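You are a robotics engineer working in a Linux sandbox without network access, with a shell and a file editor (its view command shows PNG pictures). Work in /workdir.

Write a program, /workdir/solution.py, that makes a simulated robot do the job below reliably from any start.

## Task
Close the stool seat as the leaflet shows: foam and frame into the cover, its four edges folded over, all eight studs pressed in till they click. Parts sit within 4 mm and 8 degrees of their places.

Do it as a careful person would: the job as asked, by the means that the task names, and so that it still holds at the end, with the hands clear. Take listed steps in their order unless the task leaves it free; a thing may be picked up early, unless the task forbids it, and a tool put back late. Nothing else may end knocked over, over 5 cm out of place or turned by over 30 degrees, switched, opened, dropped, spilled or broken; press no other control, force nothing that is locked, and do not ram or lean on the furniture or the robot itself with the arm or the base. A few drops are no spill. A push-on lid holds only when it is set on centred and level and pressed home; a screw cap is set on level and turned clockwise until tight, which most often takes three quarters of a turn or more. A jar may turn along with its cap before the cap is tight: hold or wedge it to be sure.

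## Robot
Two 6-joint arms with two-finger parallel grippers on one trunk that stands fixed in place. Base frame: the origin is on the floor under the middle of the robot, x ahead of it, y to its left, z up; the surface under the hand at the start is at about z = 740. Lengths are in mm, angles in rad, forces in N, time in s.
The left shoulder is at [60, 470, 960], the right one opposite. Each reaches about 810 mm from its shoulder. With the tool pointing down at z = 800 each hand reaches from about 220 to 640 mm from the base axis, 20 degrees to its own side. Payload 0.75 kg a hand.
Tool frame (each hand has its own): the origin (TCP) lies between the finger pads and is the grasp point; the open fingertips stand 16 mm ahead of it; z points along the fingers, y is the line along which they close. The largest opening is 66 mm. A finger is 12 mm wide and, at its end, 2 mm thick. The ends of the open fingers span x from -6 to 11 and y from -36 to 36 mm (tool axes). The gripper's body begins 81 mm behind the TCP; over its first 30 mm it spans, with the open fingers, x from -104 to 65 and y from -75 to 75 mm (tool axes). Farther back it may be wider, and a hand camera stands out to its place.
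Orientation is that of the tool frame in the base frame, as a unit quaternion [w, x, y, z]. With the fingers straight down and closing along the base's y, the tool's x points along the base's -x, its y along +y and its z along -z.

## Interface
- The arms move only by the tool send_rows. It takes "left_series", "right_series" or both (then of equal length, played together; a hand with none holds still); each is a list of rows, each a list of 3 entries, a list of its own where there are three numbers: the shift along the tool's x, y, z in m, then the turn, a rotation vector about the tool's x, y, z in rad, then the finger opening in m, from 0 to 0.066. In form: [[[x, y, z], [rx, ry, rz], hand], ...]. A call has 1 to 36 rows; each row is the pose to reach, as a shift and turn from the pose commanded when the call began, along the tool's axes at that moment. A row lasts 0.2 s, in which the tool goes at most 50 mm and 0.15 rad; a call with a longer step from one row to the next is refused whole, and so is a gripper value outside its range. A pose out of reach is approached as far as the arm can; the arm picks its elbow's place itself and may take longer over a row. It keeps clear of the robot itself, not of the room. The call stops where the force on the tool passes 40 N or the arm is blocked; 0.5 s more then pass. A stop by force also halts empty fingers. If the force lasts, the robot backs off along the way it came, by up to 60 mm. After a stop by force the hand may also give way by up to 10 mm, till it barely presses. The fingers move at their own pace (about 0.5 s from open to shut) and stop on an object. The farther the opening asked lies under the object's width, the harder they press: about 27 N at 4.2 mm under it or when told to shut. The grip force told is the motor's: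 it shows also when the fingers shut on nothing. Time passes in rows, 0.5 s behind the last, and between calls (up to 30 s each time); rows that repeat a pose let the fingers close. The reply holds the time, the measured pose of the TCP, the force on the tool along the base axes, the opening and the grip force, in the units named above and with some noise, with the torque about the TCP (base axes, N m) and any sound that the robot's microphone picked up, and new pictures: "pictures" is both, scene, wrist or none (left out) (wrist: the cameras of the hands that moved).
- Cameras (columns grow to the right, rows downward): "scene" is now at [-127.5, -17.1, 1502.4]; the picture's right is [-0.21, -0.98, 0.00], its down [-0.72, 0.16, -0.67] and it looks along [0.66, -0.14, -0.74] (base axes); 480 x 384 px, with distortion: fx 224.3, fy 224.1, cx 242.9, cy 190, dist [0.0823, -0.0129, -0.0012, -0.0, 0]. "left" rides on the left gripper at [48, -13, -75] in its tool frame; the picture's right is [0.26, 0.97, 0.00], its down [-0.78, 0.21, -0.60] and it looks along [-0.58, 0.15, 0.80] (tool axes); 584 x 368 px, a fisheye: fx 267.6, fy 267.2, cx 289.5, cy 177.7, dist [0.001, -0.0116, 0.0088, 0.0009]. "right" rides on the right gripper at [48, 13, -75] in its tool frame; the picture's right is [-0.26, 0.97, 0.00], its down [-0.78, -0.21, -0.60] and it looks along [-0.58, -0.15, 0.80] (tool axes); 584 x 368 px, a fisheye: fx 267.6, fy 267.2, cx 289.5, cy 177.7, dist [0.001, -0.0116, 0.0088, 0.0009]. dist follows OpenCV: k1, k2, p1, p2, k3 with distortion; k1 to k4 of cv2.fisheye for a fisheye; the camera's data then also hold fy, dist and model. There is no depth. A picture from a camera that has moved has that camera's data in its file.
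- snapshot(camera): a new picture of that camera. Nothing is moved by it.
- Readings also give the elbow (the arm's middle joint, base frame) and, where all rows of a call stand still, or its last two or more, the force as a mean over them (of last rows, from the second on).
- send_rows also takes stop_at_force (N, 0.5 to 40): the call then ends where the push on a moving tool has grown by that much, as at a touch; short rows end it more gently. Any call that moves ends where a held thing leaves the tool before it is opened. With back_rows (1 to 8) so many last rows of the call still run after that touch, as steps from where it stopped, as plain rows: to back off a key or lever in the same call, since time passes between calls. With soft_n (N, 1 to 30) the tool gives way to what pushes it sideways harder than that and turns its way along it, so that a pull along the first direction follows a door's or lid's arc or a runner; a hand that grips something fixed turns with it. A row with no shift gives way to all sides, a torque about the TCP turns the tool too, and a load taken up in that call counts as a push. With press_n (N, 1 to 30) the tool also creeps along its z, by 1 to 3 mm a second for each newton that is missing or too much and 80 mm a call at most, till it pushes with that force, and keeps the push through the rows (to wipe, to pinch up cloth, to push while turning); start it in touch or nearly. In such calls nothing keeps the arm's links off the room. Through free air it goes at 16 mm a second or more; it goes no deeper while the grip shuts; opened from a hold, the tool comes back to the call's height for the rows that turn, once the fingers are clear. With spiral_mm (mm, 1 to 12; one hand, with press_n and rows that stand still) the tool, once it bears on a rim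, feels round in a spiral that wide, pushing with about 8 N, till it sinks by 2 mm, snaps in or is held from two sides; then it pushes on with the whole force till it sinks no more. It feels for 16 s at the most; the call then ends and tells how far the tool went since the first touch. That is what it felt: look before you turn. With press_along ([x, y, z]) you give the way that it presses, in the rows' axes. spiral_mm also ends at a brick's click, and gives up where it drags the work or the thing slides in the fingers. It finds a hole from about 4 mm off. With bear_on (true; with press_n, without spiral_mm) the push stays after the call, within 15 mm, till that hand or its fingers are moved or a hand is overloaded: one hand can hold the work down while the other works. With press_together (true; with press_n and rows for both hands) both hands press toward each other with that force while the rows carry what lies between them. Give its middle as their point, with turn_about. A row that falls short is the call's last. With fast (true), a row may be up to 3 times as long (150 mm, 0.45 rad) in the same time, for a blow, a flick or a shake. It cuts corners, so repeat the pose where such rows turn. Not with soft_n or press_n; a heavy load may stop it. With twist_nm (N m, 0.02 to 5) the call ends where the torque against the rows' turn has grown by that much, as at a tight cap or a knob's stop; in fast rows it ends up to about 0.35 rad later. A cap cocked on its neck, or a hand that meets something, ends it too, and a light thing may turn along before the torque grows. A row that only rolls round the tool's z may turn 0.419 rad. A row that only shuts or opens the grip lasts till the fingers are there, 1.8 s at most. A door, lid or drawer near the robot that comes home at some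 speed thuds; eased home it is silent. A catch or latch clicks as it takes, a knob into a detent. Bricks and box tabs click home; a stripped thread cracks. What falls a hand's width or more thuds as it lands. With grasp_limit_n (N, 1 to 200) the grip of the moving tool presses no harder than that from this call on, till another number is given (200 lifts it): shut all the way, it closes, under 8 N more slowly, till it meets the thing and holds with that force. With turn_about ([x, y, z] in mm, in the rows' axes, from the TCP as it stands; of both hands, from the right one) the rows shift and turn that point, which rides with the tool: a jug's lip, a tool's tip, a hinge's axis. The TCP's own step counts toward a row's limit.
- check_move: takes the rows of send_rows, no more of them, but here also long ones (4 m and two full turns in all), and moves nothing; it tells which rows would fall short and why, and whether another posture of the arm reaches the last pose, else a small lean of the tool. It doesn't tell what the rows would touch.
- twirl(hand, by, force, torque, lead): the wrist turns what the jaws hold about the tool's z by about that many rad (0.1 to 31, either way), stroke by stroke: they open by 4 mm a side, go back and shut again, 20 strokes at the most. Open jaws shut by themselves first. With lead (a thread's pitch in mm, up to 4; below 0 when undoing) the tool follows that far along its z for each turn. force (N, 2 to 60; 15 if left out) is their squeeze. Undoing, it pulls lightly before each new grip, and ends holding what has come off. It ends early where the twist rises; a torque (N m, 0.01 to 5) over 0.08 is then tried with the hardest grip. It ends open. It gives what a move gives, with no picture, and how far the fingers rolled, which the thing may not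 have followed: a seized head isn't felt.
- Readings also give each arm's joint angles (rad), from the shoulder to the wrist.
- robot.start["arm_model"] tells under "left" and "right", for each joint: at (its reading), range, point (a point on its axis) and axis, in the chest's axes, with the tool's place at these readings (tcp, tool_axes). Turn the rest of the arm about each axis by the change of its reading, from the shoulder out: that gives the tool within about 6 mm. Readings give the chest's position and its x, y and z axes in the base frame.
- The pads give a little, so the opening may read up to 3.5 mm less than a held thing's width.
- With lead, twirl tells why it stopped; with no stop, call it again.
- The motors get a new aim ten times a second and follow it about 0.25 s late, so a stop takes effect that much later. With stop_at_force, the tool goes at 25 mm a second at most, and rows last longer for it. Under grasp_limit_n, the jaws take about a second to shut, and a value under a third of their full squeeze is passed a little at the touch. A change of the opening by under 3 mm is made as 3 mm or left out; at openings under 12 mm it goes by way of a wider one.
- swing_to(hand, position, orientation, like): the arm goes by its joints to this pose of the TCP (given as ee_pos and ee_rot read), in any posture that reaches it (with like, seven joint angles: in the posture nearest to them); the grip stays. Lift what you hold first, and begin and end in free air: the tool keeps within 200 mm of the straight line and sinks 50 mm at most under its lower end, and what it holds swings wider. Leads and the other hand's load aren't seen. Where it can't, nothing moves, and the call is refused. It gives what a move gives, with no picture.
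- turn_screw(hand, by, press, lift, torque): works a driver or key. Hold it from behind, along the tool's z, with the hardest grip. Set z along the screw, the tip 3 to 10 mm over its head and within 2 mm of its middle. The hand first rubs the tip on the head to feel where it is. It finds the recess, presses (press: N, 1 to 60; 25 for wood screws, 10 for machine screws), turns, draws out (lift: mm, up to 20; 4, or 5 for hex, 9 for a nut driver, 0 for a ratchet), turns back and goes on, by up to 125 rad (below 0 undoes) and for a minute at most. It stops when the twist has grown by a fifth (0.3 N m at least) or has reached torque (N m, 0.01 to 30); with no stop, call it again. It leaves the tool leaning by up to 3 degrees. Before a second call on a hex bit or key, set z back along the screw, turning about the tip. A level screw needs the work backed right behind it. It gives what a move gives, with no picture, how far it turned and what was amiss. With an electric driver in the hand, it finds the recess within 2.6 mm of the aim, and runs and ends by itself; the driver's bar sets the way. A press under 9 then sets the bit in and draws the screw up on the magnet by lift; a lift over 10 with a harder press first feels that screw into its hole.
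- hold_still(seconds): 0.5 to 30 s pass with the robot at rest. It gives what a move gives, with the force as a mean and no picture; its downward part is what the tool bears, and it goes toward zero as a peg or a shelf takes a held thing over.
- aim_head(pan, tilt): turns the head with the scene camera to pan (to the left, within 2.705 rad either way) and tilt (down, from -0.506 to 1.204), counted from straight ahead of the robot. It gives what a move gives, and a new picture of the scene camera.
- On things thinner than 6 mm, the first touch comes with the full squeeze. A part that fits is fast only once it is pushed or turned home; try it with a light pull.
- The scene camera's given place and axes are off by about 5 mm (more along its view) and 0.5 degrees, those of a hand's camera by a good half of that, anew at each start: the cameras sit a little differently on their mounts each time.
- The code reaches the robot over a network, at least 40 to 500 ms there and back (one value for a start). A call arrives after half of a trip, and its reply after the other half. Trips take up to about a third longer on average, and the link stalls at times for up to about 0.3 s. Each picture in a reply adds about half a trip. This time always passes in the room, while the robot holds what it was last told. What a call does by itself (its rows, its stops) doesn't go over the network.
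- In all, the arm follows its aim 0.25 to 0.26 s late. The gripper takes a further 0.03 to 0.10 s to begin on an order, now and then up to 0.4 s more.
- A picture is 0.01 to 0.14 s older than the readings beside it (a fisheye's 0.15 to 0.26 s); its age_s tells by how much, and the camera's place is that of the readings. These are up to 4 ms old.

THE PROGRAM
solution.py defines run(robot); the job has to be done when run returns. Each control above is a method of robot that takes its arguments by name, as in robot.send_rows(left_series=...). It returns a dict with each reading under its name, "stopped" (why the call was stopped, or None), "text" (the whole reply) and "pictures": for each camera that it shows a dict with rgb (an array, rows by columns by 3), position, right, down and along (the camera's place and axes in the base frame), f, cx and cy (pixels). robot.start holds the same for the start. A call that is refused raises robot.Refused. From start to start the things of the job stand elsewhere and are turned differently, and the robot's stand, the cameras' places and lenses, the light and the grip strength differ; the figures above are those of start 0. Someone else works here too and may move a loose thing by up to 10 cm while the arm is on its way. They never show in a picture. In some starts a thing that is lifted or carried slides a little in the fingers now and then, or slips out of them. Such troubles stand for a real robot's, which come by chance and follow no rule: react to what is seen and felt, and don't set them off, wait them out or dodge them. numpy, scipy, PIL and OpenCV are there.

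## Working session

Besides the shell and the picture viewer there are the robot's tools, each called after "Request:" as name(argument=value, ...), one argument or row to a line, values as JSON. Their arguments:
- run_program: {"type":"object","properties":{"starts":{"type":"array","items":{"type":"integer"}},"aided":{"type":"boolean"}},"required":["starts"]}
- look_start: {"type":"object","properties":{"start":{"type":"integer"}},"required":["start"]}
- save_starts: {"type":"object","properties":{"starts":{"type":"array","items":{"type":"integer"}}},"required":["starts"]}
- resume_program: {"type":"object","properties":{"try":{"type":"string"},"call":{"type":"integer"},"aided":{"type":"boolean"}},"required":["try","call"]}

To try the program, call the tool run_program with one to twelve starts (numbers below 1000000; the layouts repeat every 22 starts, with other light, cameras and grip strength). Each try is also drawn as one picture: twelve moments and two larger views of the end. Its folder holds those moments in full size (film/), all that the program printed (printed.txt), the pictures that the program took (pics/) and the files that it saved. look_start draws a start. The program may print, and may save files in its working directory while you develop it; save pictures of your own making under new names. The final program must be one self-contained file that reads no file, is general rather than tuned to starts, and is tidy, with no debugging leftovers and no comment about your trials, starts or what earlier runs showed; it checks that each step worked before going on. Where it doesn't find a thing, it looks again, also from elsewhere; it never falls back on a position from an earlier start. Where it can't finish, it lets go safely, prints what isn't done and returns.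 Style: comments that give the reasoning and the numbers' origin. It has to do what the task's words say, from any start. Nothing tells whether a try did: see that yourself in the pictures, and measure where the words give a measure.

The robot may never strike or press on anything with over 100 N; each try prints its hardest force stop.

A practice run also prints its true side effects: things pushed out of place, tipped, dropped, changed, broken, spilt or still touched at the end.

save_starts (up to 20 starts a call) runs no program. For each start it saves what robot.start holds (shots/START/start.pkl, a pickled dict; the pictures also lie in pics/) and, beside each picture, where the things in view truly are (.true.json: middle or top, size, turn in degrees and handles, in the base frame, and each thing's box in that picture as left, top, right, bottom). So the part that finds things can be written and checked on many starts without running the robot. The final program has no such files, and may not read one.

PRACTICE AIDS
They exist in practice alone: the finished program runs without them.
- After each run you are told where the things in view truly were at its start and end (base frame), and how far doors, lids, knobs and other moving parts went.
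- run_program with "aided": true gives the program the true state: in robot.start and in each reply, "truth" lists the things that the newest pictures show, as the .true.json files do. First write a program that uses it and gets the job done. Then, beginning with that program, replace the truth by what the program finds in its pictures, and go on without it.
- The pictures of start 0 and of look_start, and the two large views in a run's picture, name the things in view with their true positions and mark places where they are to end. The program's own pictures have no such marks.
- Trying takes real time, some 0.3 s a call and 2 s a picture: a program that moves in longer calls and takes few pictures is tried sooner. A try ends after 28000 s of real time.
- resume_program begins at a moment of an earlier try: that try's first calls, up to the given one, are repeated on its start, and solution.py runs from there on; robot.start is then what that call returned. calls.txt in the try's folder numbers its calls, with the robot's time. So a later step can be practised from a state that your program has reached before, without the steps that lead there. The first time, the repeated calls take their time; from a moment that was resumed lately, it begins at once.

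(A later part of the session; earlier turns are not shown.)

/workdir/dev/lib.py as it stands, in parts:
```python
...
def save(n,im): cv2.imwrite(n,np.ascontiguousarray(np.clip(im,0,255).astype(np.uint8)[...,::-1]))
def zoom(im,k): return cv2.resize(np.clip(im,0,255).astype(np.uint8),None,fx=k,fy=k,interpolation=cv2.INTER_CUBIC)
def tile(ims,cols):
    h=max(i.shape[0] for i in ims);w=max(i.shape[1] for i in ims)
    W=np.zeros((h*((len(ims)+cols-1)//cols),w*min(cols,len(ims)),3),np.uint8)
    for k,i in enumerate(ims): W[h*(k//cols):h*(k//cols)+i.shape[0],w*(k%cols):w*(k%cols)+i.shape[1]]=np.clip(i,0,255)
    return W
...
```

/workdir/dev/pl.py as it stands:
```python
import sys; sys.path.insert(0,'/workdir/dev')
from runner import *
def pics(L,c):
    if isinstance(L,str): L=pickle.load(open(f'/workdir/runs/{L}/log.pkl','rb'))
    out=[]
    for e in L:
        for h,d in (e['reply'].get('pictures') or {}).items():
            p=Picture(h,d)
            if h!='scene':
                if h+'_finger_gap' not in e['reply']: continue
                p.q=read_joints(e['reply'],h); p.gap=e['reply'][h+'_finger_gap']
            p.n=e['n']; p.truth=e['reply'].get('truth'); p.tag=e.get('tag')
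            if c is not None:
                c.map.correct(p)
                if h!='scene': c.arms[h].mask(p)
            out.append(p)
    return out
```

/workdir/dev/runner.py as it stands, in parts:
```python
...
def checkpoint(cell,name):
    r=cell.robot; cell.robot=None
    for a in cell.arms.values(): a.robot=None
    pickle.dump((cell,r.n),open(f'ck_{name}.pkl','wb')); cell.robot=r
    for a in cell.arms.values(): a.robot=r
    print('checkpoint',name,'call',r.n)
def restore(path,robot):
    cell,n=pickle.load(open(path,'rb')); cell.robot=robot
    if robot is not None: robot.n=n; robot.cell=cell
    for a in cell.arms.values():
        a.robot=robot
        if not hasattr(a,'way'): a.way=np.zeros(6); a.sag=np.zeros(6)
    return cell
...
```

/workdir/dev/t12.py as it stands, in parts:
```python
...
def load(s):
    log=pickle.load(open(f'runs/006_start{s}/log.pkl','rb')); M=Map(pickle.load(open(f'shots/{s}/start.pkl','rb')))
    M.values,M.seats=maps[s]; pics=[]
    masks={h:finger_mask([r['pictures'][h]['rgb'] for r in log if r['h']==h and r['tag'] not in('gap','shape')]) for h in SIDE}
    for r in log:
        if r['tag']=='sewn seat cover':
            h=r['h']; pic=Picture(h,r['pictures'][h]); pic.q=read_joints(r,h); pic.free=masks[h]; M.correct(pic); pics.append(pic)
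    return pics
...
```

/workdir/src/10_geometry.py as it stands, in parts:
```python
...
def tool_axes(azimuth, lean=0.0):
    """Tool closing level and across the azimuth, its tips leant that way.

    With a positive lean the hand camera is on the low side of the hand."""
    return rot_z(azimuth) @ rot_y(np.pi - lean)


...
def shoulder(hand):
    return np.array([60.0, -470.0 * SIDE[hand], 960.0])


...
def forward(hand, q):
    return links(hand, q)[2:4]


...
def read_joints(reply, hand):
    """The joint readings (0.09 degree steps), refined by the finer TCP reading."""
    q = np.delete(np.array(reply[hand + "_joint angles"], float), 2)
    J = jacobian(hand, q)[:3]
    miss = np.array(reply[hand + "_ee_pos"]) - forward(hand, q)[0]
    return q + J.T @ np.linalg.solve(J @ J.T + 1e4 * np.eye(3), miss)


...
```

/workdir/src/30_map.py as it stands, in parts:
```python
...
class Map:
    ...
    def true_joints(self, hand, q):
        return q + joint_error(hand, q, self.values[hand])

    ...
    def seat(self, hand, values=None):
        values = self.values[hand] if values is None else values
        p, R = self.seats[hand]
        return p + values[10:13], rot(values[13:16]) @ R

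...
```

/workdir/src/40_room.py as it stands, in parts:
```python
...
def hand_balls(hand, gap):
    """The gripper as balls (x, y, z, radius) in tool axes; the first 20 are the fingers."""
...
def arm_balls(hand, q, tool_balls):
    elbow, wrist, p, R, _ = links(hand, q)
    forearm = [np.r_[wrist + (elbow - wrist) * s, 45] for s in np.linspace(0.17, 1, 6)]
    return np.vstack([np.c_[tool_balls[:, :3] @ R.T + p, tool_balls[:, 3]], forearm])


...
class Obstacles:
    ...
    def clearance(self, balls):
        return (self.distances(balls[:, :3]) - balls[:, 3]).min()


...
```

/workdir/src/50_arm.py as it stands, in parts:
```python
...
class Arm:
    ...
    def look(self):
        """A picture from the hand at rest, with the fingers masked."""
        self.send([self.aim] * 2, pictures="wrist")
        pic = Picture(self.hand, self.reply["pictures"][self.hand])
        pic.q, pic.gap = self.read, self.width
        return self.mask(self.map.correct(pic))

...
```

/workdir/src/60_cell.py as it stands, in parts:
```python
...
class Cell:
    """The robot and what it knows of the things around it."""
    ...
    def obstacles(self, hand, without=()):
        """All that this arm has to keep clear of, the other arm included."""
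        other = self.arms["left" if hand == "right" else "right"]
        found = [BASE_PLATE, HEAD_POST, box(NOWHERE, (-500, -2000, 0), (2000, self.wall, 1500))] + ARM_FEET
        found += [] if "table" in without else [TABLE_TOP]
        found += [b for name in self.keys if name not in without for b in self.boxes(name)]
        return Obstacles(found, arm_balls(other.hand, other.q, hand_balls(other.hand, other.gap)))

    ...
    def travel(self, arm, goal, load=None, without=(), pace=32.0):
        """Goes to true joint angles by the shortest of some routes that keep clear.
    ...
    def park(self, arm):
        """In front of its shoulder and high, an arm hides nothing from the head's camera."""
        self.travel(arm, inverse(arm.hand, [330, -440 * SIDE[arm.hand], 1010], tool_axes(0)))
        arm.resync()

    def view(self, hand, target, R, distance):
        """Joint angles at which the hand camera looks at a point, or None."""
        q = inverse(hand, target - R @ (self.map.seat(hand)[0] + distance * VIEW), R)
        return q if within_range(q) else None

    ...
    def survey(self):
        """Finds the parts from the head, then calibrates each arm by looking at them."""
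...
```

```bash
cd /workdir; cat dev/exp.py; ls runs/009_start0 runs/009_start3 runs/018_start3; cat dev/t25.py | head -60
```

```text
def experiment(robot):
    c=restore('/workdir/runs/017_start3/ck_flaps.pkl',robot); cv=c.pose('cover'); print(cv,c.keys,c.folded)
    rng=np.random.default_rng(1)
    for a in c.arms.values(): c.park(a)
    for hand,a in c.arms.items():
        a.grip(20); n=0; obs=c.obstacles(hand)
        while n<12:
            h=placed(HOLES[rng.integers(8)]+[0,0,68],cv); az=np.arctan2(*(h-shoulder(hand))[1::-1])+rng.uniform(-70,70)*DEG
            if n<7: R=tool_axes(az,rng.uniform(25,48)*DEG); q=inverse(hand,h+rng.uniform(25,45)*UP-R@TIP,R)
            else: R=tool_axes(az,rng.uniform(-25,10)*DEG); q=c.view(hand,(h+placed([0,0,68],cv))/2,R,rng.uniform(150,240))
            if not within_range(q) or q[4]<.5 or obs.clearance(arm_balls(hand,q,hand_balls(hand,20)))<15: continue
            c.travel(a,q); a.look(); n+=1
        c.park(a)
    robot.snapshot(camera='scene')
runs/009_start0:
calls.txt
ck_survey.pkl
film
film.png
log.pkl
pics
printed.txt
solution.py

runs/009_start3:
calls.txt
ck_survey.pkl
film
film.png
log.pkl
pics
printed.txt
solution.py

runs/018_start3:
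calls.txt
ck_over.pkl
film
film.png
log.pkl
pics
printed.txt
solution.py
from pl import *
import lib
c=restore('/workdir/runs/026_start3/ck_loose.pkl',None)
obs=[]
for run in ('018_start3','026_start3'):
  for p in pics(run,c):
    if p.name=='scene': continue
    for t in p.truth or []:
        if t['name']!='seat stud' or t['tilt']>1: continue
        X=np.array(t['centre'])+[0,0,7]; d=np.linalg.norm(X-p.p); uv=p.project(X)
        if d>230 or not(45<uv[1]<320 and 60<uv[0]<520) or (X[2]>805 and X[2]<816): continue
        c.arms[p.name].mask(p,2)
        f=fit_stud(p,X,np.eye(3),4,[5,5,.01],(14,10,6,4,2))
        if f.count<25 or f.share<.8: continue
        seen,found,uv,ac=find_edges(p,p.bright,f.outline,2,p.free); obs.append((p,X,uv[found]))
print(len(obs))

def shapes(s):
    return turned_shape([(s[0],7),(10,s[1]),(10,s[2]),(s[3],s[4])]),turned_shape([(s[5],s[4]),(s[8],s[6]),(s[7],-21)])
def sd(poly,P):
    a,b=poly,np.roll(poly,-1,0); n=unit((b-a)[:,::-1]*[1,-1]); n*=np.sign(((a-poly.mean(0))*n).sum(1))[:,None]
    return ((P[:,None]-a)*n).sum(2).max(1)
def res(s,x,o):
    p,X,uv=o; out=[]
    for S in shapes(s):
        u=p.project(S@rot([x[3]*.01,x[4]*.01,0]).T+X+x[:3]); out.append(sd(u[cv2.convexHull(u.astype(np.float32),returnPoints=False)[:,0]],uv))
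    return np.r_[(np.minimum(*out)-x[5])/.25,x[:3]/5,x[3:5],(x[5]-s[9])/.15,(s[:9]-v0[:9])/8]
def all_(v): return np.concatenate([res(v[:10],v[10+6*i:16+6*i],o) for i,o in enumerate(obs)])
v0=v=np.r_[8.5,3.5,-4,9.5,-6,2.7,-18,1.5,2.9,-.2,np.zeros(6*len(obs))]
from scipy.sparse import lil_matrix
m=[len(o[2])+15 for o in obs]; S=lil_matrix((sum(m),len(v)),dtype=int); S[:,:10]=1; r=0
for i,k in enumerate(m): S[r:r+k,10+6*i:16+6*i]=1; r+=k
from scipy.optimize._numdiff import approx_derivative
for it in range(14):
    f=all_(v); J=approx_derivative(all_,v,method='2-point',abs_step=0.02,sparsity=S).toarray(); w=1/(1+(f/2)**2)
    v=v-np.linalg.solve(J.T*w@J+np.eye(len(v))*(3 if it<5 else .03),J.T@(w*f))
print(v[:10],np.sqrt((f**2).mean())*.25)
for i,(p,X,uv) in enumerate(obs): x=v[10+6*i:16+6*i]; print(p.name,p.n,'d %.0f'%np.linalg.norm(X-p.p),x,'along %.1f'%(x[:3]@unit(X-p.p)))
```

```bash
cd /workdir; ls runs/010_start0/pics runs/011_start3/pics runs/015_start3/pics runs/017_start3/pics; cat dev/sheet.py; for r in 011_start3 015_start3; do head -c 2500 runs/$r/printed.txt; echo; done
```

```text
runs/010_start0/pics:
078_scene.json
078_scene.png

runs/011_start3/pics:
061_left.json
061_left.png
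068_left.json
068_left.png
072_left.json
072_left.png
073_scene.json
073_scene.png
081_left.json
081_left.png
082_scene.json
082_scene.png
106_left.json
106_left.png
108_scene.json
108_scene.png

runs/015_start3/pics:
111_scene.json
111_scene.png
120_right.json
120_right.png
121_scene.json
121_scene.png
124_right.json
124_right.png
125_scene.json
125_scene.png
127_right.json
127_right.png
128_scene.json
128_scene.png
133_right.json
133_right.png
134_scene.json
134_scene.png
139_right.json
139_right.png
140_scene.json
140_scene.png
144_right.json
144_right.png
145_scene.json
145_scene.png
157_scene.json
157_scene.png
159_scene.json
159_scene.png
161_scene.json
161_scene.png
163_scene.json
163_scene.png
165_scene.json
165_scene.png
167_scene.json
167_scene.png
169_scene.json
169_scene.png
172_right.json
172_right.png
175_scene.json
175_scene.png

runs/017_start3/pics:
148_scene.json
148_scene.png
158_scene.json
158_scene.png
167_scene.json
167_scene.png
176_scene.json
176_scene.png
178_right.json
178_right.png
188_scene.json
188_scene.png
190_left.json
190_left.png
195_scene.json
195_scene.png
import sys
from PIL import Image, ImageDraw
def sheet(files,out,cols=3,scale=1.0):
    ims=[Image.open(f).convert('RGB') for f in files]
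    w=int(max(i.width for i in ims)*scale);h=int(max(i.height for i in ims)*scale)
    W=Image.new('RGB',(w*min(cols,len(ims)),h*((len(ims)+cols-1)//cols)))
    for k,i in enumerate(ims):
        if scale!=1: i=i.resize((int(i.width*scale),int(i.height*scale)),Image.LANCZOS)
        ImageDraw.Draw(i).text((3,3),files[k].split('/')[-1],fill=(255,255,0))
        W.paste(i,(w*(k%cols),h*(k//cols)))
    W.save(out)
if __name__=='__main__':
    sheet(sys.argv[4:],sys.argv[1],int(sys.argv[2]),float(sys.argv[3]))
over tip [369.19 284.   817.57] F [1.6 0.9 4. ] gap 47.9 0.1  
near tip [364.58 268.08 787.27] F [-8.4  2.7  2.5] gap 47.9 0.1  
in tip [363.36 254.94 761.37] F [-5.4  3.   5. ] gap 47.9 0.0  
[363.03 254.29 761.  ]
grip tip [363.93 254.18 761.56] F [-8.   4.5  6.7] gap 26.4 24.5  
lift tip [362.99 256.98 782.45] F [-2.3  0.2 -7.5] gap 15.5 24.8  
lift tip [363.89 257.37 859.73] F [-1.4 -0.9 -8.2] gap 14.8 25.7  
   truth cored foam cushion [361.0, 265.0, 859.0] -4.0 1 
above tip [401.8  -57.96 861.12] F [ 10.9 -23.2  -2. ] gap 14.8 24.7  
   truth sewn seat cover [394.0, -57.0, 764.0] -101.0 0 
   truth cored foam cushion [393.0, -56.0, 861.0] 79.0 0 
70 tip [402.59 -58.23 834.67] F [ 11.5 -21.6  -3.5] gap 14.8 24.9  
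   want [404.24 -57.48 835.57]
52 tip [403.89 -55.7  817.04] F [-9.  18.6  0. ] gap 14.8 24.3  
   want [404.24 -57.48 817.57]
40 tip [405.52 -59.94 805.81] F [-8.7 18.1  0.8] gap 14.8 25.0  
   want [404.24 -57.48 805.57]
25 tip [406.42 -61.85 797.92] F [-0.1 -0.4  5.8] gap 15.0 25.0  
   want [404.24 -57.48 790.57]
10 tip [405.62 -53.73 770.32] F [ 2.3 -5.3  2.4] gap 14.8 25.2  
   want [404.24 -57.48 775.57]
0 tip [406.69 -54.72 765.18] F [-5.1 11.1  5.3] gap 15.0 25.3  
   want [404.24 -57.48 765.57]
   truth sewn seat cover [395.0, -58.0, 764.0] -101.0 0 
   truth cored foam cushion [396.0, -56.0, 764.0] 79.0 0 
   truth right cover edge [366.0, -216.0, 790.0] None None 132.1
   truth left cover edge [425.0, 100.0, 790.0] None None 132.1
   truth front cover edge [252.0, -31.0, 790.0] None None 132.1
   truth back cover edge [539.0, -85.0, 790.0] None None 132.1
checkpoint foam call 85
calls 85 real 62 s

in tip [ 344.26 -511.12  747.52] F [ 1.7 -0.5  5.1] gap 66.0 0.0  
held 74 1.0 [ 348.12 -415.3   748.73] -2.2100253989149174 [-0.18 -0.11]
   truth webbed stool frame [344.0, -413.0, 750.0] -2.0 0 
held 74 0.9736842105263158 [ 346.26 -415.7   856.34] -2.0815883839752667 [-0.27  0.75]
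   truth webbed stool frame [342.0, -414.0, 858.0] -2.0 1 
held 62 0.8266666666666667 [393.68 -59.07 857.66] -100.91949095068186 [ 0.32 -0.13]
   truth webbed stool frame [391.0, -57.0, 858.0] -101.0 0 
815 [395.45 -56.61 814.81] [396.18 -56.99   1.38]
796 [396.44 -56.17 796.1 ] [396.18 -56.99   1.38]
held 55 0.7432432432432432 [396.36 -55.04 807.32] -100.28552879994999 [-0.11 -0.44]
   truth webbed stool frame [394.0, -55.0, 806.0] -101.0 0 
792 [395.94 -57.35 792.14] [ 1.1  1.1 -1.1]
788 [396.79 -57.04 789.33] [-4.4 -8.4 -1.8]
784 [396.65 -56.88 786.11] [2.2 0.9 2. ]
781 [396.66 -56.51 783.33] [0.8 0.6 9.6]
held 62 0.8266666666666667 [396.34 -57.8  790.65] -100.58331509982378 [0.07 0.19]
   truth webbed stool frame [394.0, -56.0, 791.0] -101.0 0 
   truth sewn seat cover [395.0, -58.0, 764.0] -101.0 0 
   truth cored foam cushion [396.0, -56.0, 764.0] 79.0 0 
   truth webbed stool frame [394.0, -56.0, 794.0] -101.0 0 
checkpoint frame call 118
behind tip [ 364.57 -237.86  800.73] F [-13.7 -18.7  29. ] gap 0.0 19.8  
(36, 16) tip [ 362.25 -231.91  801.89] F [-6.7 -9.6  6. ] gap 0.0 19.5  
   truth right cover edge [365.0, -208.0, 787.0] None None 140.0
(29, 24) tip [ 361.61 -222.53  805.63] F [-6.5 -5.7 -0.1] gap 0.0 19.4  
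   truth right cover edge [365.0, -206.0, 787.0] None None 140.0
(19, 31) tip [ 361.64 -212.61  810.08] F [-3.8 -3.1 -2.1] gap 0.0 19.5  
   truth right cover edge [365.0, -206.0, 787.0] None None 140.0
(6, 33) tip [ 361.16 -200.14  812.  ] F [-2.  -2.4 -1.8] gap 0.0 19.7  
   truth right cover edge [365.0, -206.0, 787.0] None None 140.0
(-8, 29) tip [ 364.38 -186.67  802.57] F [-5.6 -4.   3.3] gap 0.0 19.7  
   truth right cover edge [365.0, -206.0, 787.0] None None 140.0
(-18, 24) tip [ 368.45 -175.75  806.49] F [-4.9 -4.3  1.3] gap 0.0 19.8  
   truth right cover edge [365.0, -206.0, 787.0] None None 140.0
(-22, 19) tip [ 370.32 -173.03  797.63] F [-8.  -6.8 13.3] gap 0.0 20.1  
   truth right cover edge [365.0, -206.0, 787.0] None None 140.0
   truth sewn seat cover [396.0, -48.0, 764.0] -101.0 0 
   truth webbed stool frame [395.0, -47.0, 794.0] -101.0 0 
   truth right cover edge [365.0, -206.0, 787.0] None None 140.0
   truth left cover edge [427.0,
```

```bash
cd /workdir; python dev/sheet.py view/a.png 3 0.85 runs/011_start3/pics/{061_left,068_left,072_left,073_scene,081_left}.png runs/015_start3/pics/{120_right,127_right,133_right,134_scene,139_right,144_right,172_right}.png
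```

```text
(no output)
```

View /workdir/view/a.png

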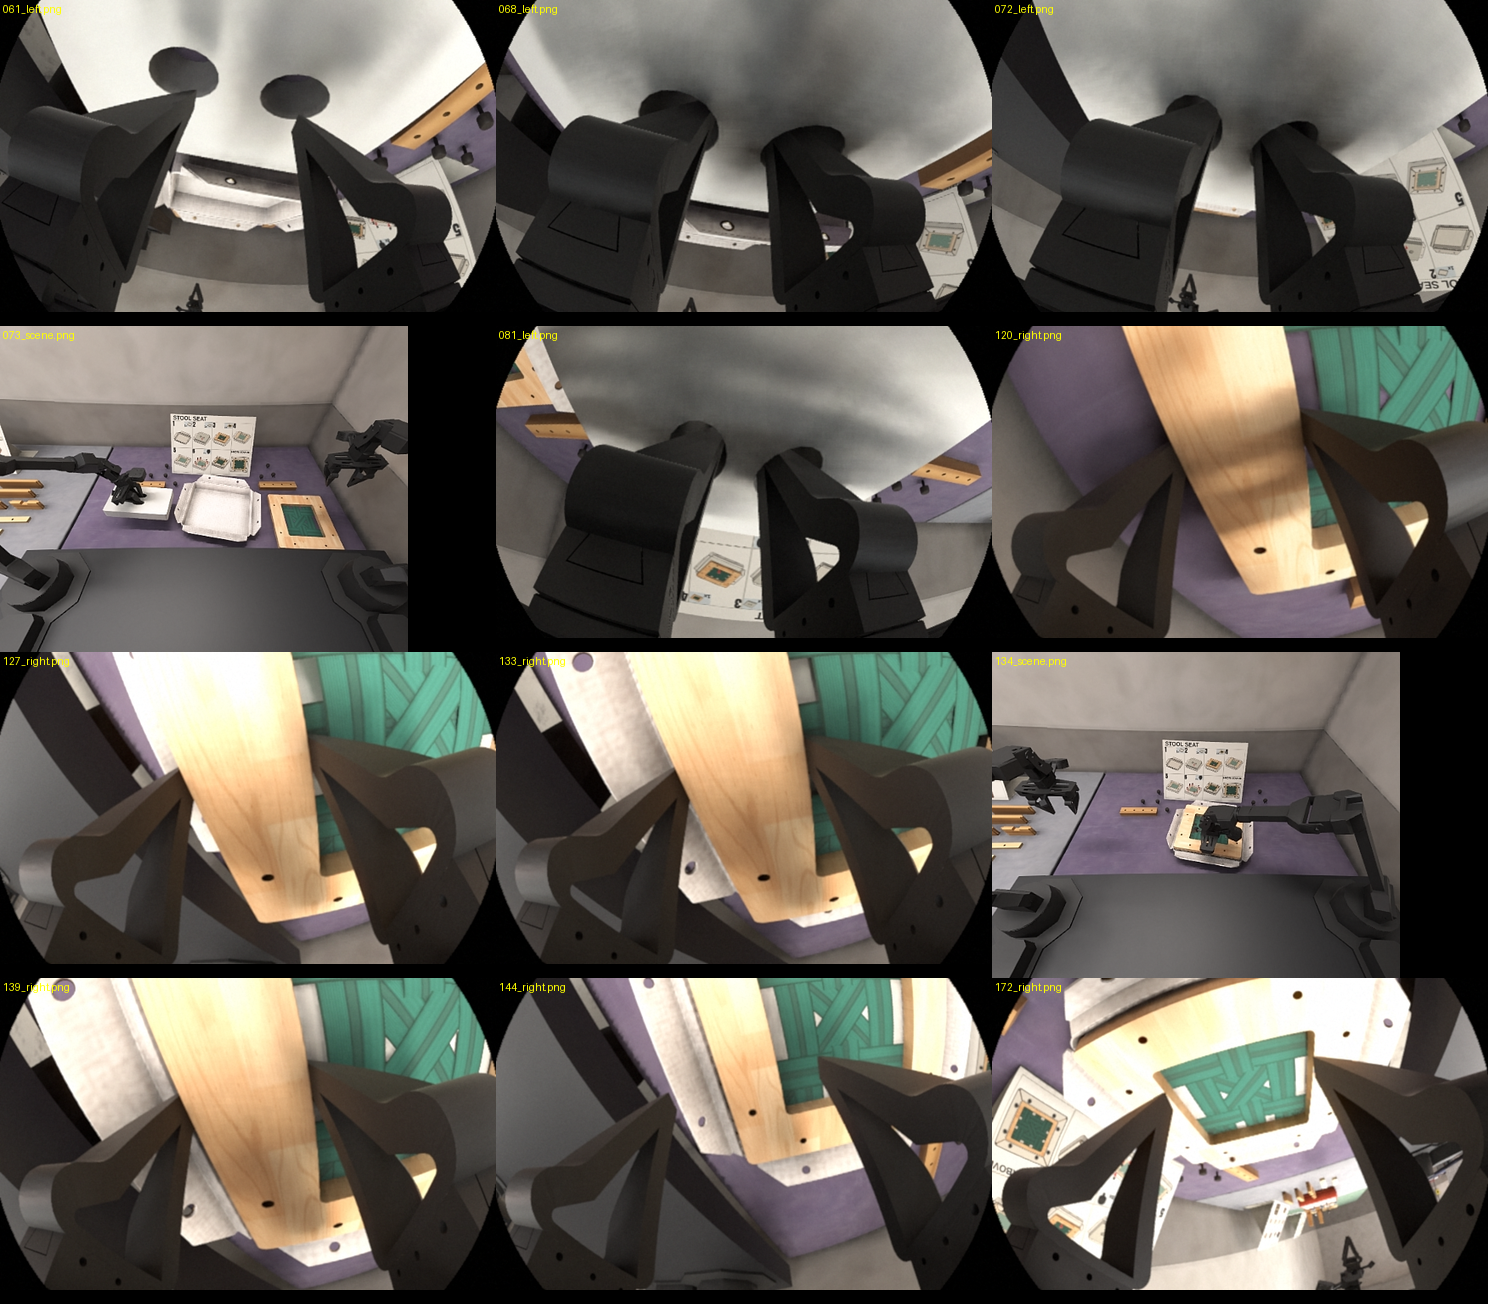

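```bash
cd /workdir; cat > dev/exp.py <<'EOF'
def experiment(robot):
    c=Cell(robot); robot.cell=c; c.survey(); checkpoint(c,'survey'); robot.tag='over'; robot.snapshot(camera='scene')
    rng=np.random.default_rng(1)
    def known():
        S={}
        for e in robot.log:
            for t in e['reply'].get('truth') or []:
                if t['name']=='seat stud': S[tuple(t['centre'])]=t
        return list(S.values())
    for hand,a in c.arms.items():
        obs=c.obstacles(hand); balls=hand_balls(hand,66)
        def goto(X,lean,d,spread):
            for k in range(300):
                R=tool_axes(np.arctan2(*(X-shoulder(hand))[1::-1])+rng.uniform(-spread,spread)*DEG,rng.uniform(*lean)*DEG); q=c.view(hand,X,R,d)
                if q is not None and obs.clearance(arm_balls(hand,q,balls))>25: c.travel(a,q); a.look(); return
            print('no view',hand,X)
        robot.tag='sweep'
        for y in ((-450,-180) if hand=='right' else (30,300)): goto(np.array([640,y,750.]),(15,30),300,15)
        robot.tag='close'
        S=[t for t in known() if (t['centre'][1]<0)==(hand=='right')]
        for t in sorted(S,key=lambda t:t['centre'][1]):
            odd=t['tilt']>5 or t['centre'][2]!=754
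            for k in range(3 if odd else 1): goto(np.array(t['centre'],float),(22,45),175,50 if odd else 25)
        c.park(a)
    print([(t['centre'],t['tilt']) for t in known()])
EOF
```

```text
(no output)
```

Request:
run_program(
  starts=[6,8,9,19],
  aided=true,
)

```text
start 6: the program ran to its end; ended at 176 s after 73 calls; force stops 0; side effects: none; picture: runs/039_start6/film.png
truly, at the start (base frame, mm): sewn seat cover middle [378.0, -67.0, 764.0], turned -91.0 degrees; cored foam cushion middle [352.0, 225.0, 760.0], turned 5.0 degrees; webbed stool frame middle [326.0, -389.0, 750.0], turned -3.0 degrees; seat stud middle [555.0, 129.0, 754.0], turned 94.0 degrees; seat stud middle [728.0, 268.0, 754.0], turned 87.0 degrees; seat stud middle [605.0, 276.0, 754.0], turned -161.0 degrees; seat stud middle [571.0, -146.0, 754.0], turned 77.0 degrees; seat stud middle [604.0, -395.0, 754.0], turned -162.0 degrees; seat stud middle [580.0, -302.0, 754.0], turned 74.0 degrees; seat stud middle [625.0, -399.0, 754.0], turned 81.0 degrees; left cover edge middle [381.0, 94.0, 790.0], turned to 132.0 degrees (shut 0.0, open 140.0); front cover edge middle [232.0, -64.0, 790.0], turned to 132.0 degrees (shut 0.0, open 140.0); back cover edge middle [523.0, -69.0, 790.0], turned to 132.0 degrees (shut 0.0, open 140.0); right cover edge middle [375.0, -227.0, 790.0], turned to 132.0 degrees (shut 0.0, open 140.0); stud block middle [545.0, -429.0, 752.0], turned -78.0 degrees; stud block middle [546.0, 250.0, 752.0], turned -90.0 degrees
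truly, at the end (base frame, mm): sewn seat cover middle [378.0, -67.0, 764.0], turned -91.0 degrees; cored foam cushion middle [352.0, 225.0, 760.0], turned 5.0 degrees; webbed stool frame middle [326.0, -389.0, 750.0], turned -3.0 degrees; seat stud middle [555.0, 129.0, 754.0], turned 94.0 degrees; seat stud middle [556.0, 49.0, 754.0], turned -79.0 degrees; seat stud middle [728.0, 268.0, 754.0], turned 87.0 degrees; seat stud middle [605.0, 276.0, 754.0], turned -161.0 degrees; seat stud middle [604.0, -395.0, 754.0], turned -162.0 degrees; seat stud middle [625.0, -399.0, 754.0], turned 81.0 degrees; right cover edge middle [375.0, -227.0, 790.0], turned to 132.0 degrees (shut 0.0, open 140.0); stud block middle [545.0, -429.0, 752.0], turned -78.0 degrees; stud block middle [546.0, 250.0, 752.0], turned -90.0 degrees; notched rail middle [418.0, 735.0, 764.0], turned -90.0 degrees; left cover edge middle [381.0, 94.0, 790.0], turned to 132.0 degrees (shut 0.0, open 140.0); front cover edge middle [232.0, -64.0, 790.0], turned to 132.0 degrees (shut 0.0, open 140.0)
truly, parts that move: left cover edge turns from 0 (shut) to 140 (open) degrees: 132 at the start, 132 to 132 on the way, 132 at the end; front cover edge turns from 0 (shut) to 140 (open) degrees: 132 at the start, 132 to 132 on the way, 132 at the end; back cover edge turns from 0 (shut) to 140 (open) degrees: 132 at the start, 132 to 132 on the way, 132 at the end; right cover edge turns from 0 (shut) to 140 (open) degrees: 132 at the start, 132 to 132 on the way, 132 at the end
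checkpoint survey call 44
no view right [ 571. -146.  754.]
no view left [556.  49. 754.]
[([555.0, 129.0, 754.0], 0), ([728.0, 268.0, 754.0], 0), ([605.0, 276.0, 754.0], 0), ([571.0, -146.0, 754.0], 0), ([604.0, -395.0, 754.0], 180), ([580.0, -302.0, 754.0], 0), ([625.0, -399.0, 754.0], 0), ([556.0, 49.0, 754.0], 0)]
calls 73 real 138 s

start 8: the program ran to its end; ended at 195 s after 73 calls; force stops 0; side effects: none; picture: runs/039_start8/film.png
truly, at the start (base frame, mm): sewn seat cover middle [461.0, -52.0, 764.0], turned -89.0 degrees; cored foam cushion middle [387.0, 305.0, 760.0], turned 7.0 degrees; webbed stool frame middle [377.0, -413.0, 750.0], turned -2.0 degrees; seat stud middle [721.0, 304.0, 754.0], turned -158.0 degrees; seat stud middle [533.0, -395.0, 750.0], turned 88.0 degrees; seat stud middle [750.0, -403.0, 754.0], turned 82.0 degrees; seat stud middle [643.0, -177.0, 754.0], turned -118.0 degrees; seat stud middle [639.0, -414.0, 754.0], turned -101.0 degrees; right cover edge middle [464.0, -212.0, 790.0], turned to 132.0 degrees (shut 0.0, open 140.0); front cover edge middle [315.0, -55.0, 790.0], turned to 132.0 degrees (shut 0.0, open 140.0); notched rail middle [468.0, 785.0, 764.0], turned -90.0 degrees; back cover edge middle [606.0, -49.0, 790.0], turned to 132.0 degrees (shut 0.0, open 140.0); long cleat middle [403.0, 872.0, 746.0], turned -90.0 degrees; stud block middle [577.0, -386.0, 752.0], turned -97.0 degrees; left cover edge middle [457.0, 108.0, 790.0], turned to 132.0 degrees (shut 0.0, open 140.0)
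truly, at the end (base frame, mm): sewn seat cover middle [461.0, -52.0, 764.0], turned -89.0 degrees; cored foam cushion middle [387.0, 305.0, 760.0], turned 7.0 degrees; webbed stool frame middle [377.0, -413.0, 750.0], turned -2.0 degrees; seat stud middle [599.0, 424.0, 754.0], turned -34.0 degrees; seat stud middle [721.0, 304.0, 754.0], turned -158.0 degrees; seat stud middle [589.0, 180.0, 754.0], turned -106.0 degrees; seat stud middle [533.0, -395.0, 750.0], turned 88.0 degrees; seat stud middle [750.0, -403.0, 754.0], turned 82.0 degrees; seat stud middle [639.0, -414.0, 754.0], turned -101.0 degrees; right cover edge middle [464.0, -212.0, 790.0], turned to 132.0 degrees (shut 0.0, open 140.0); stud block middle [577.0, -386.0, 752.0], turned -97.0 degrees; stud block middle [596.0, 300.0, 752.0], turned -90.0 degrees; left cover edge middle [457.0, 108.0, 790.0], turned to 132.0 degrees (shut 0.0, open 140.0); front cover edge middle [315.0, -55.0, 790.0], turned to 132.0 degrees (shut 0.0, open 140.0); notched rail middle [468.0, 785.0, 764.0], turned -90.0 degrees
truly, parts that move: right cover edge turns from 0 (shut) to 140 (open) degrees: 132 at the start, 132 to 132 on the way, 132 at the end; front cover edge turns from 0 (shut) to 140 (open) degrees: 132 at the start, 132 to 132 on the way, 132 at the end; back cover edge turns from 0 (shut) to 140 (open) degrees: 132 at the start, 132 to 132 on the way, 132 at the end; left cover edge turns from 0 (shut) to 140 (open) degrees: 132 at the start, 132 to 132 on the way, 132 at the end
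checkpoint survey call 44
no view right [ 643. -177.  754.]
no view left [606. 121. 754.]
[([721.0, 304.0, 754.0], 0), ([533.0, -395.0, 750.0], 90), ([750.0, -403.0, 754.0], 0), ([643.0, -177.0, 754.0], 0), ([639.0, -414.0, 754.0], 0), ([599.0, 424.0, 754.0], 0), ([606.0, 121.0, 754.0], 0), ([589.0, 180.0, 754.0], 0)]
calls 73 real 142 s

start 9: the program ran to its end; ended at 183 s after 71 calls; force stops 0; side effects: none; picture: runs/039_start9/film.png
truly, at the start (base frame, mm): sewn seat cover middle [395.0, -94.0, 764.0], turned -93.0 degrees; cored foam cushion middle [376.0, 300.0, 760.0], turned 1.0 degrees; webbed stool frame middle [410.0, -427.0, 750.0], turned 1.0 degrees; seat stud middle [601.0, 9.0, 754.0], turned -119.0 degrees; seat stud middle [572.0, 327.0, 762.0], turned 86.0 degrees; seat stud middle [725.0, 311.0, 754.0], turned -6.0 degrees; seat stud middle [654.0, 384.0, 754.0], turned 97.0 degrees; seat stud middle [637.0, -47.0, 754.0], turned -14.0 degrees; seat stud middle [658.0, -346.0, 754.0], turned -41.0 degrees; seat stud middle [584.0, -280.0, 754.0], turned 27.0 degrees; left cover edge middle [402.0, 66.0, 790.0], turned to 132.0 degrees (shut 0.0, open 140.0); right cover edge middle [388.0, -254.0, 790.0], turned to 132.0 degrees (shut 0.0, open 140.0); front cover edge middle [250.0, -87.0, 790.0], turned to 132.0 degrees (shut 0.0, open 140.0); back cover edge middle [540.0, -100.0, 790.0], turned to 132.0 degrees (shut 0.0, open 140.0); stud block middle [596.0, 250.0, 752.0], turned -90.0 degrees; stud block middle [596.0, -410.0, 752.0], turned -90.0 degrees
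truly, at the end (base frame, mm): sewn seat cover middle [395.0, -94.0, 764.0], turned -93.0 degrees; cored foam cushion middle [376.0, 300.0, 760.0], turned 1.0 degrees; webbed stool frame middle [410.0, -427.0, 750.0], turned 1.0 degrees; seat stud middle [601.0, 9.0, 754.0], turned -119.0 degrees; seat stud middle [572.0, 327.0, 762.0], turned 86.0 degrees; seat stud middle [725.0, 311.0, 754.0], turned -6.0 degrees; seat stud middle [649.0, 302.0, 748.0], turned 11.0 degrees; seat stud middle [637.0, -47.0, 754.0], turned -14.0 degrees; seat stud middle [658.0, -346.0, 754.0], turned -41.0 degrees; seat stud middle [579.0, -111.0, 754.0], turned 107.0 degrees; seat stud middle [584.0, -280.0, 754.0], turned 27.0 degrees; right cover edge middle [388.0, -254.0, 790.0], turned to 132.0 degrees (shut 0.0, open 140.0); stud block middle [596.0, -410.0, 752.0], turned -90.0 degrees; notched rail middle [468.0, 735.0, 764.0], turned -90.0 degrees; stud block middle [596.0, 250.0, 752.0], turned -90.0 degrees; front cover edge middle [250.0, -87.0, 790.0], turned to 132.0 degrees (shut 0.0, open 140.0)
truly, parts that move: left cover edge turns from 0 (shut) to 140 (open) degrees: 132 at the start, 132 to 132 on the way, 132 at the end; right cover edge turns from 0 (shut) to 140 (open) degrees: 132 at the start, 132 to 132 on the way, 132 at the end; front cover edge turns from 0 (shut) to 140 (open) degrees: 132 at the start, 132 to 132 on the way, 132 at the end; back cover edge turns from 0 (shut) to 140 (open) degrees: 132 at the start, 132 to 132 on the way, 132 at the end
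checkpoint survey call 44
no view right [ 579. -111.  754.]
no view right [637. -47. 754.]
no view left [601.   9. 754.]
[([601.0, 9.0, 754.0], 0), ([572.0, 327.0, 762.0], 3), ([725.0, 311.0, 754.0], 0), ([654.0, 384.0, 754.0], 0), ([658.0, -346.0, 754.0], 0), ([584.0, -280.0, 754.0], 0), ([637.0, -47.0, 754.0], 0), ([579.0, -111.0, 754.0], 0), ([646.0, 330.0, 754.0], 114), ([649.0, 302.0, 748.0], 63)]
calls 71 real 135 s

start 19: the program ran to its end; ended at 201 s after 72 calls; force stops 0; side effects: none; picture: runs/039_start19/film.png
truly, at the start (base frame, mm): sewn seat cover middle [394.0, -64.0, 764.0], turned -92.0 degrees; cored foam cushion middle [386.0, 315.0, 760.0], turned 6.0 degrees; webbed stool frame middle [381.0, -400.0, 750.0], turned -1.0 degrees; seat stud middle [719.0, 290.0, 754.0], turned 99.0 degrees; seat stud middle [594.0, 190.0, 754.0], turned -132.0 degrees; seat stud middle [595.0, 210.0, 754.0], turned -169.0 degrees; seat stud middle [778.0, -376.0, 754.0], turned -76.0 degrees; seat stud middle [594.0, -143.0, 754.0], turned -81.0 degrees; seat stud middle [695.0, -337.0, 754.0], turned 34.0 degrees; seat stud middle [572.0, -187.0, 754.0], turned -25.0 degrees; right cover edge middle [387.0, -224.0, 790.0], turned to 132.0 degrees (shut 0.0, open 140.0); front cover edge middle [249.0, -58.0, 790.0], turned to 132.0 degrees (shut 0.0, open 140.0); left cover edge middle [401.0, 96.0, 790.0], turned to 132.0 degrees (shut 0.0, open 140.0); back cover edge middle [540.0, -70.0, 790.0], turned to 132.0 degrees (shut 0.0, open 140.0); stud block middle [596.0, -360.0, 752.0], turned -90.0 degrees
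truly, at the end (base frame, mm): sewn seat cover middle [394.0, -64.0, 764.0], turned -92.0 degrees; cored foam cushion middle [390.0, 390.0, 760.0], turned 7.0 degrees; webbed stool frame middle [381.0, -400.0, 750.0], turned -1.0 degrees; seat stud middle [719.0, 290.0, 754.0], turned 99.0 degrees; seat stud middle [594.0, 190.0, 754.0], turned -132.0 degrees; seat stud middle [568.0, 9.0, 754.0], turned 16.0 degrees; seat stud middle [595.0, 210.0, 754.0], turned -169.0 degrees; seat stud middle [778.0, -376.0, 754.0], turned -76.0 degrees; seat stud middle [594.0, -143.0, 754.0], turned -81.0 degrees; seat stud middle [695.0, -337.0, 754.0], turned 34.0 degrees; seat stud middle [572.0, -187.0, 754.0], turned -25.0 degrees; right cover edge middle [387.0, -224.0, 790.0], turned to 132.0 degrees (shut 0.0, open 140.0); stud block middle [587.0, 348.0, 752.0], turned -86.0 degrees; stud block middle [596.0, -360.0, 752.0], turned -90.0 degrees; left cover edge middle [401.0, 96.0, 790.0], turned to 132.0 degrees (shut 0.0, open 140.0); notched rail middle [468.0, 785.0, 764.0], turned -90.0 degrees
truly, parts that move: right cover edge turns from 0 (shut) to 140 (open) degrees: 132 at the start, 132 to 132 on the way, 132 at the end; front cover edge turns from 0 (shut) to 140 (open) degrees: 132 at the start, 132 to 132 on the way, 132 at the end; left cover edge turns from 0 (shut) to 140 (open) degrees: 132 at the start, 132 to 132 on the way, 132 at the end; back cover edge turns from 0 (shut) to 140 (open) degrees: 132 at the start, 132 to 132 on the way, 132 at the end
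checkpoint survey call 45
no view right [ 572. -187.  754.]
no view right [ 594. -143.  754.]
no view left [568.   9. 754.]
[([719.0, 290.0, 754.0], 0), ([594.0, 190.0, 754.0], 0), ([595.0, 210.0, 754.0], 180), ([778.0, -376.0, 754.0], 0), ([594.0, -143.0, 754.0], 0), ([695.0, -337.0, 754.0], 0), ([572.0, -187.0, 754.0], 0), ([568.0, 9.0, 754.0], 0)]
calls 72 real 143 s
```

```bash
cd /workdir/dev; cat > t28.py <<'EOF'
from pl import *
for run,key in (('039_start9','stud'),('039_start19','foam')):
  c=restore(f'/workdir/runs/{run}/ck_survey.pkl',None); L=pickle.load(open(f'/workdir/runs/{run}/log.pkl','rb')); last=None
  for e in L:
    r=e['reply']; T=[(t['centre'],t.get('tilt')) for t in r.get('truth') or [] if (key=='foam' and 'foam' in t['name']) or (key=='stud' and t['name']=='seat stud' and 630<t['centre'][0]<680 and t['centre'][1]>280)]
    if T and T!=last or r.get('heard') or (key=='stud' and e['n']>56 and 'left_ee_pos' in r):
        s=''
        if 'left_ee_pos' in r:
            q=c.map.true_joints('left',read_joints(r,'left')); B=arm_balls('left',q,hand_balls('left',66)); s=(forward('left',q)[0],'gap to stud %.0f'%(np.linalg.norm(B[:,:3]-[654,384,761],axis=1)-B[:,3]-10).min())
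        print(run,e['n'],e['tag'],r['time_s'],T,r.get('heard'),s); last=T or last
ims=[]
for s in (6,8,9,19):
    P=pics(f'039_start{s}',None); p=[p for p in P if p.name=='scene'][-1]; ims.append(zoom(p.rgb[120:270,80:400],2.4))
save('/workdir/view/a.png',tile(ims,2))
EOF
python t28.py
```

```text
039_start9 1  1.4 [([654.0, 384.0, 754.0], 0)] None (array([399.76, 116.49, 958.12]), 'gap to stud 378')
039_start9 57 sweep 148.8 [([654.0, 384.0, 754.0], 0)] None (array([535.88, 121.22, 912.4 ]), 'gap to stud 275')
039_start9 58 sweep 152.0 [([654.0, 384.0, 754.0], 0)] None (array([547.35, 354.13, 937.67]), 'gap to stud 174')
039_start9 59 sweep 153.2 [([654.0, 384.0, 754.0], 0)] None (array([546.84, 355.02, 937.98]), 'gap to stud 174')
039_start9 60 close 156.1 [([646.0, 330.0, 754.0], 114)] None (array([676.31, 346.91, 822.82]), 'gap to stud 51')
039_start9 61 close 157.4 [([649.0, 302.0, 748.0], 63)] None (array([676.83, 347.02, 822.94]), 'gap to stud 51')
039_start9 62 close 160.1 [([649.0, 302.0, 748.0], 63)] None (array([535.16, 387.31, 821.72]), 'gap to stud 90')
039_start9 63 close 161.3 [([649.0, 302.0, 748.0], 63)] None (array([534.67, 387.31, 821.8 ]), 'gap to stud 91')
039_start9 64 close 167.9 [([649.0, 302.0, 748.0], 63)] None (array([512.04, 297.29, 826.16]), 'gap to stud 157')
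039_start9 65 close 169.0 [([649.0, 302.0, 748.0], 63)] None (array([511.7 , 297.46, 825.61]), 'gap to stud 157')
039_start9 66 close 171.3 [([649.0, 302.0, 748.0], 63)] None (array([519.07, 318.44, 836.99]), 'gap to stud 144')
039_start9 67 close 172.5 [([649.0, 302.0, 748.0], 63)] None (array([519.27, 318.45, 837.02]), 'gap to stud 144')
039_start9 68 close 176.7 [([649.0, 302.0, 748.0], 63)] None (array([602.06, 423.97, 820.09]), 'gap to stud 65')
039_start9 69 close 177.9 [([649.0, 302.0, 748.0], 63)] None (array([601.56, 423.68, 819.16]), 'gap to stud 65')
039_start9 70 close 182.0 [([649.0, 302.0, 748.0], 63)] None (array([ 330.34,  439.17, 1009.55]), 'gap to stud 389')
039_start9 71 close 183.0 [([649.0, 302.0, 748.0], 63)] None (array([ 329.63,  439.45, 1009.92]), 'gap to stud 389')
039_start19 1  1.4 [([386.0, 315.0, 760.0], 0)] None (array([ 281.21,   78.78, 1063.23]), 'gap to stud 532')
039_start19 68 close 189.6 [([390.0, 390.0, 760.0], 0)] None (array([540.04, 214.33, 823.25]), 'gap to stud 171')
```

View /workdir/view/a.png

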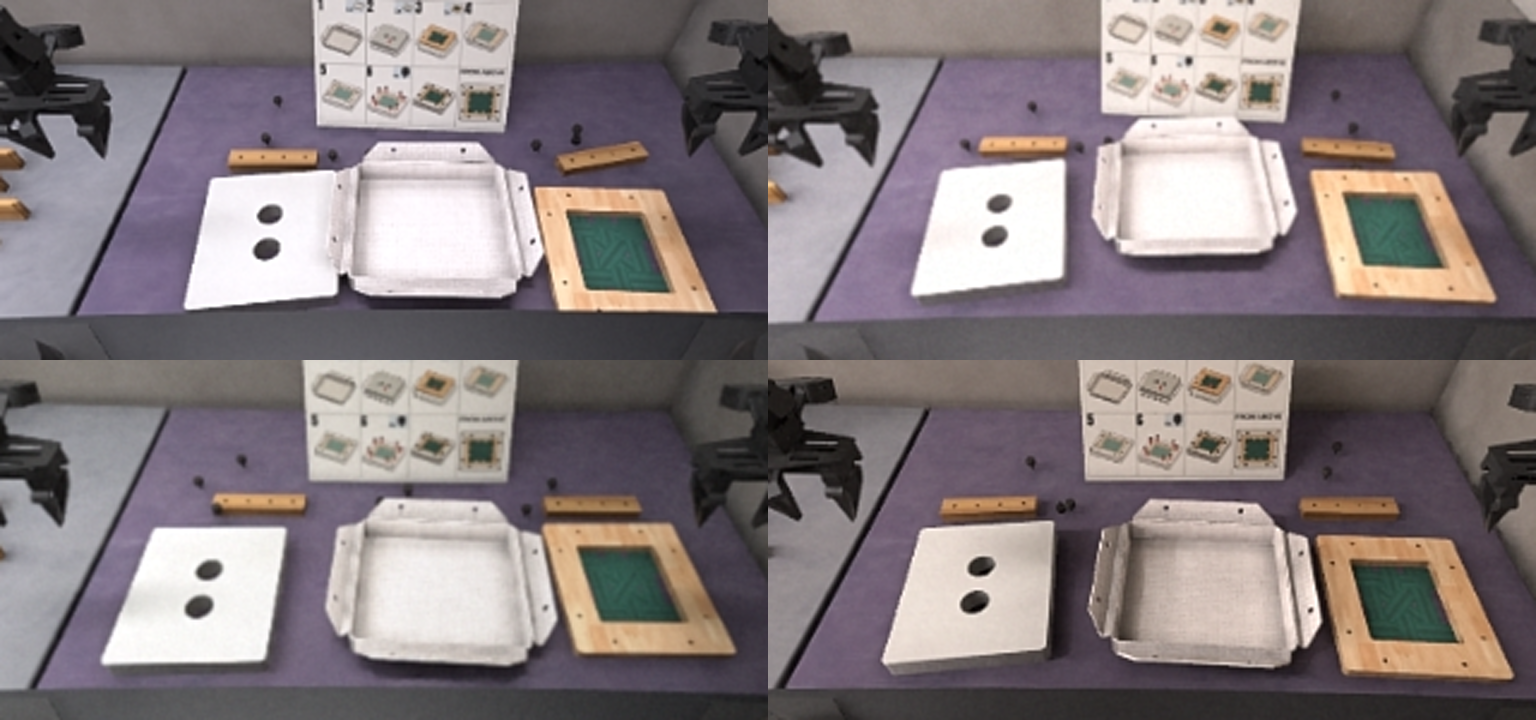

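```bash
cd /workdir/dev; cat > t29.py <<'EOF'
from pl import *
ims=[]
for s in (6,8,9,19):
    c=restore(f'/workdir/runs/039_start{s}/ck_survey.pkl',None)
    for p in pics(f'039_start{s}',c):
        if p.tag!='close': continue
        T=[t for t in p.truth if t['name']=='seat stud']
        if not T: continue
        t=min(T,key=lambda t:np.linalg.norm(t['centre']-p.p-175*p.R@c.map.seat(p.name)[1].T@VIEW))
        if t['tilt']>5 or t['centre'][2]!=754 or t['centre'][0] in (625,594,778):
            im=np.clip(p.rgb[20:220,170:410],0,255).astype(np.uint8).copy(); cv2.putText(im,f"{s}:{p.n} t{t['tilt']}",(2,12),0,.45,(255,255,0)); ims.append(im)
save('/workdir/view/b.png',tile(ims,6))
EOF
python t29.py
```

```text
(no output)
```

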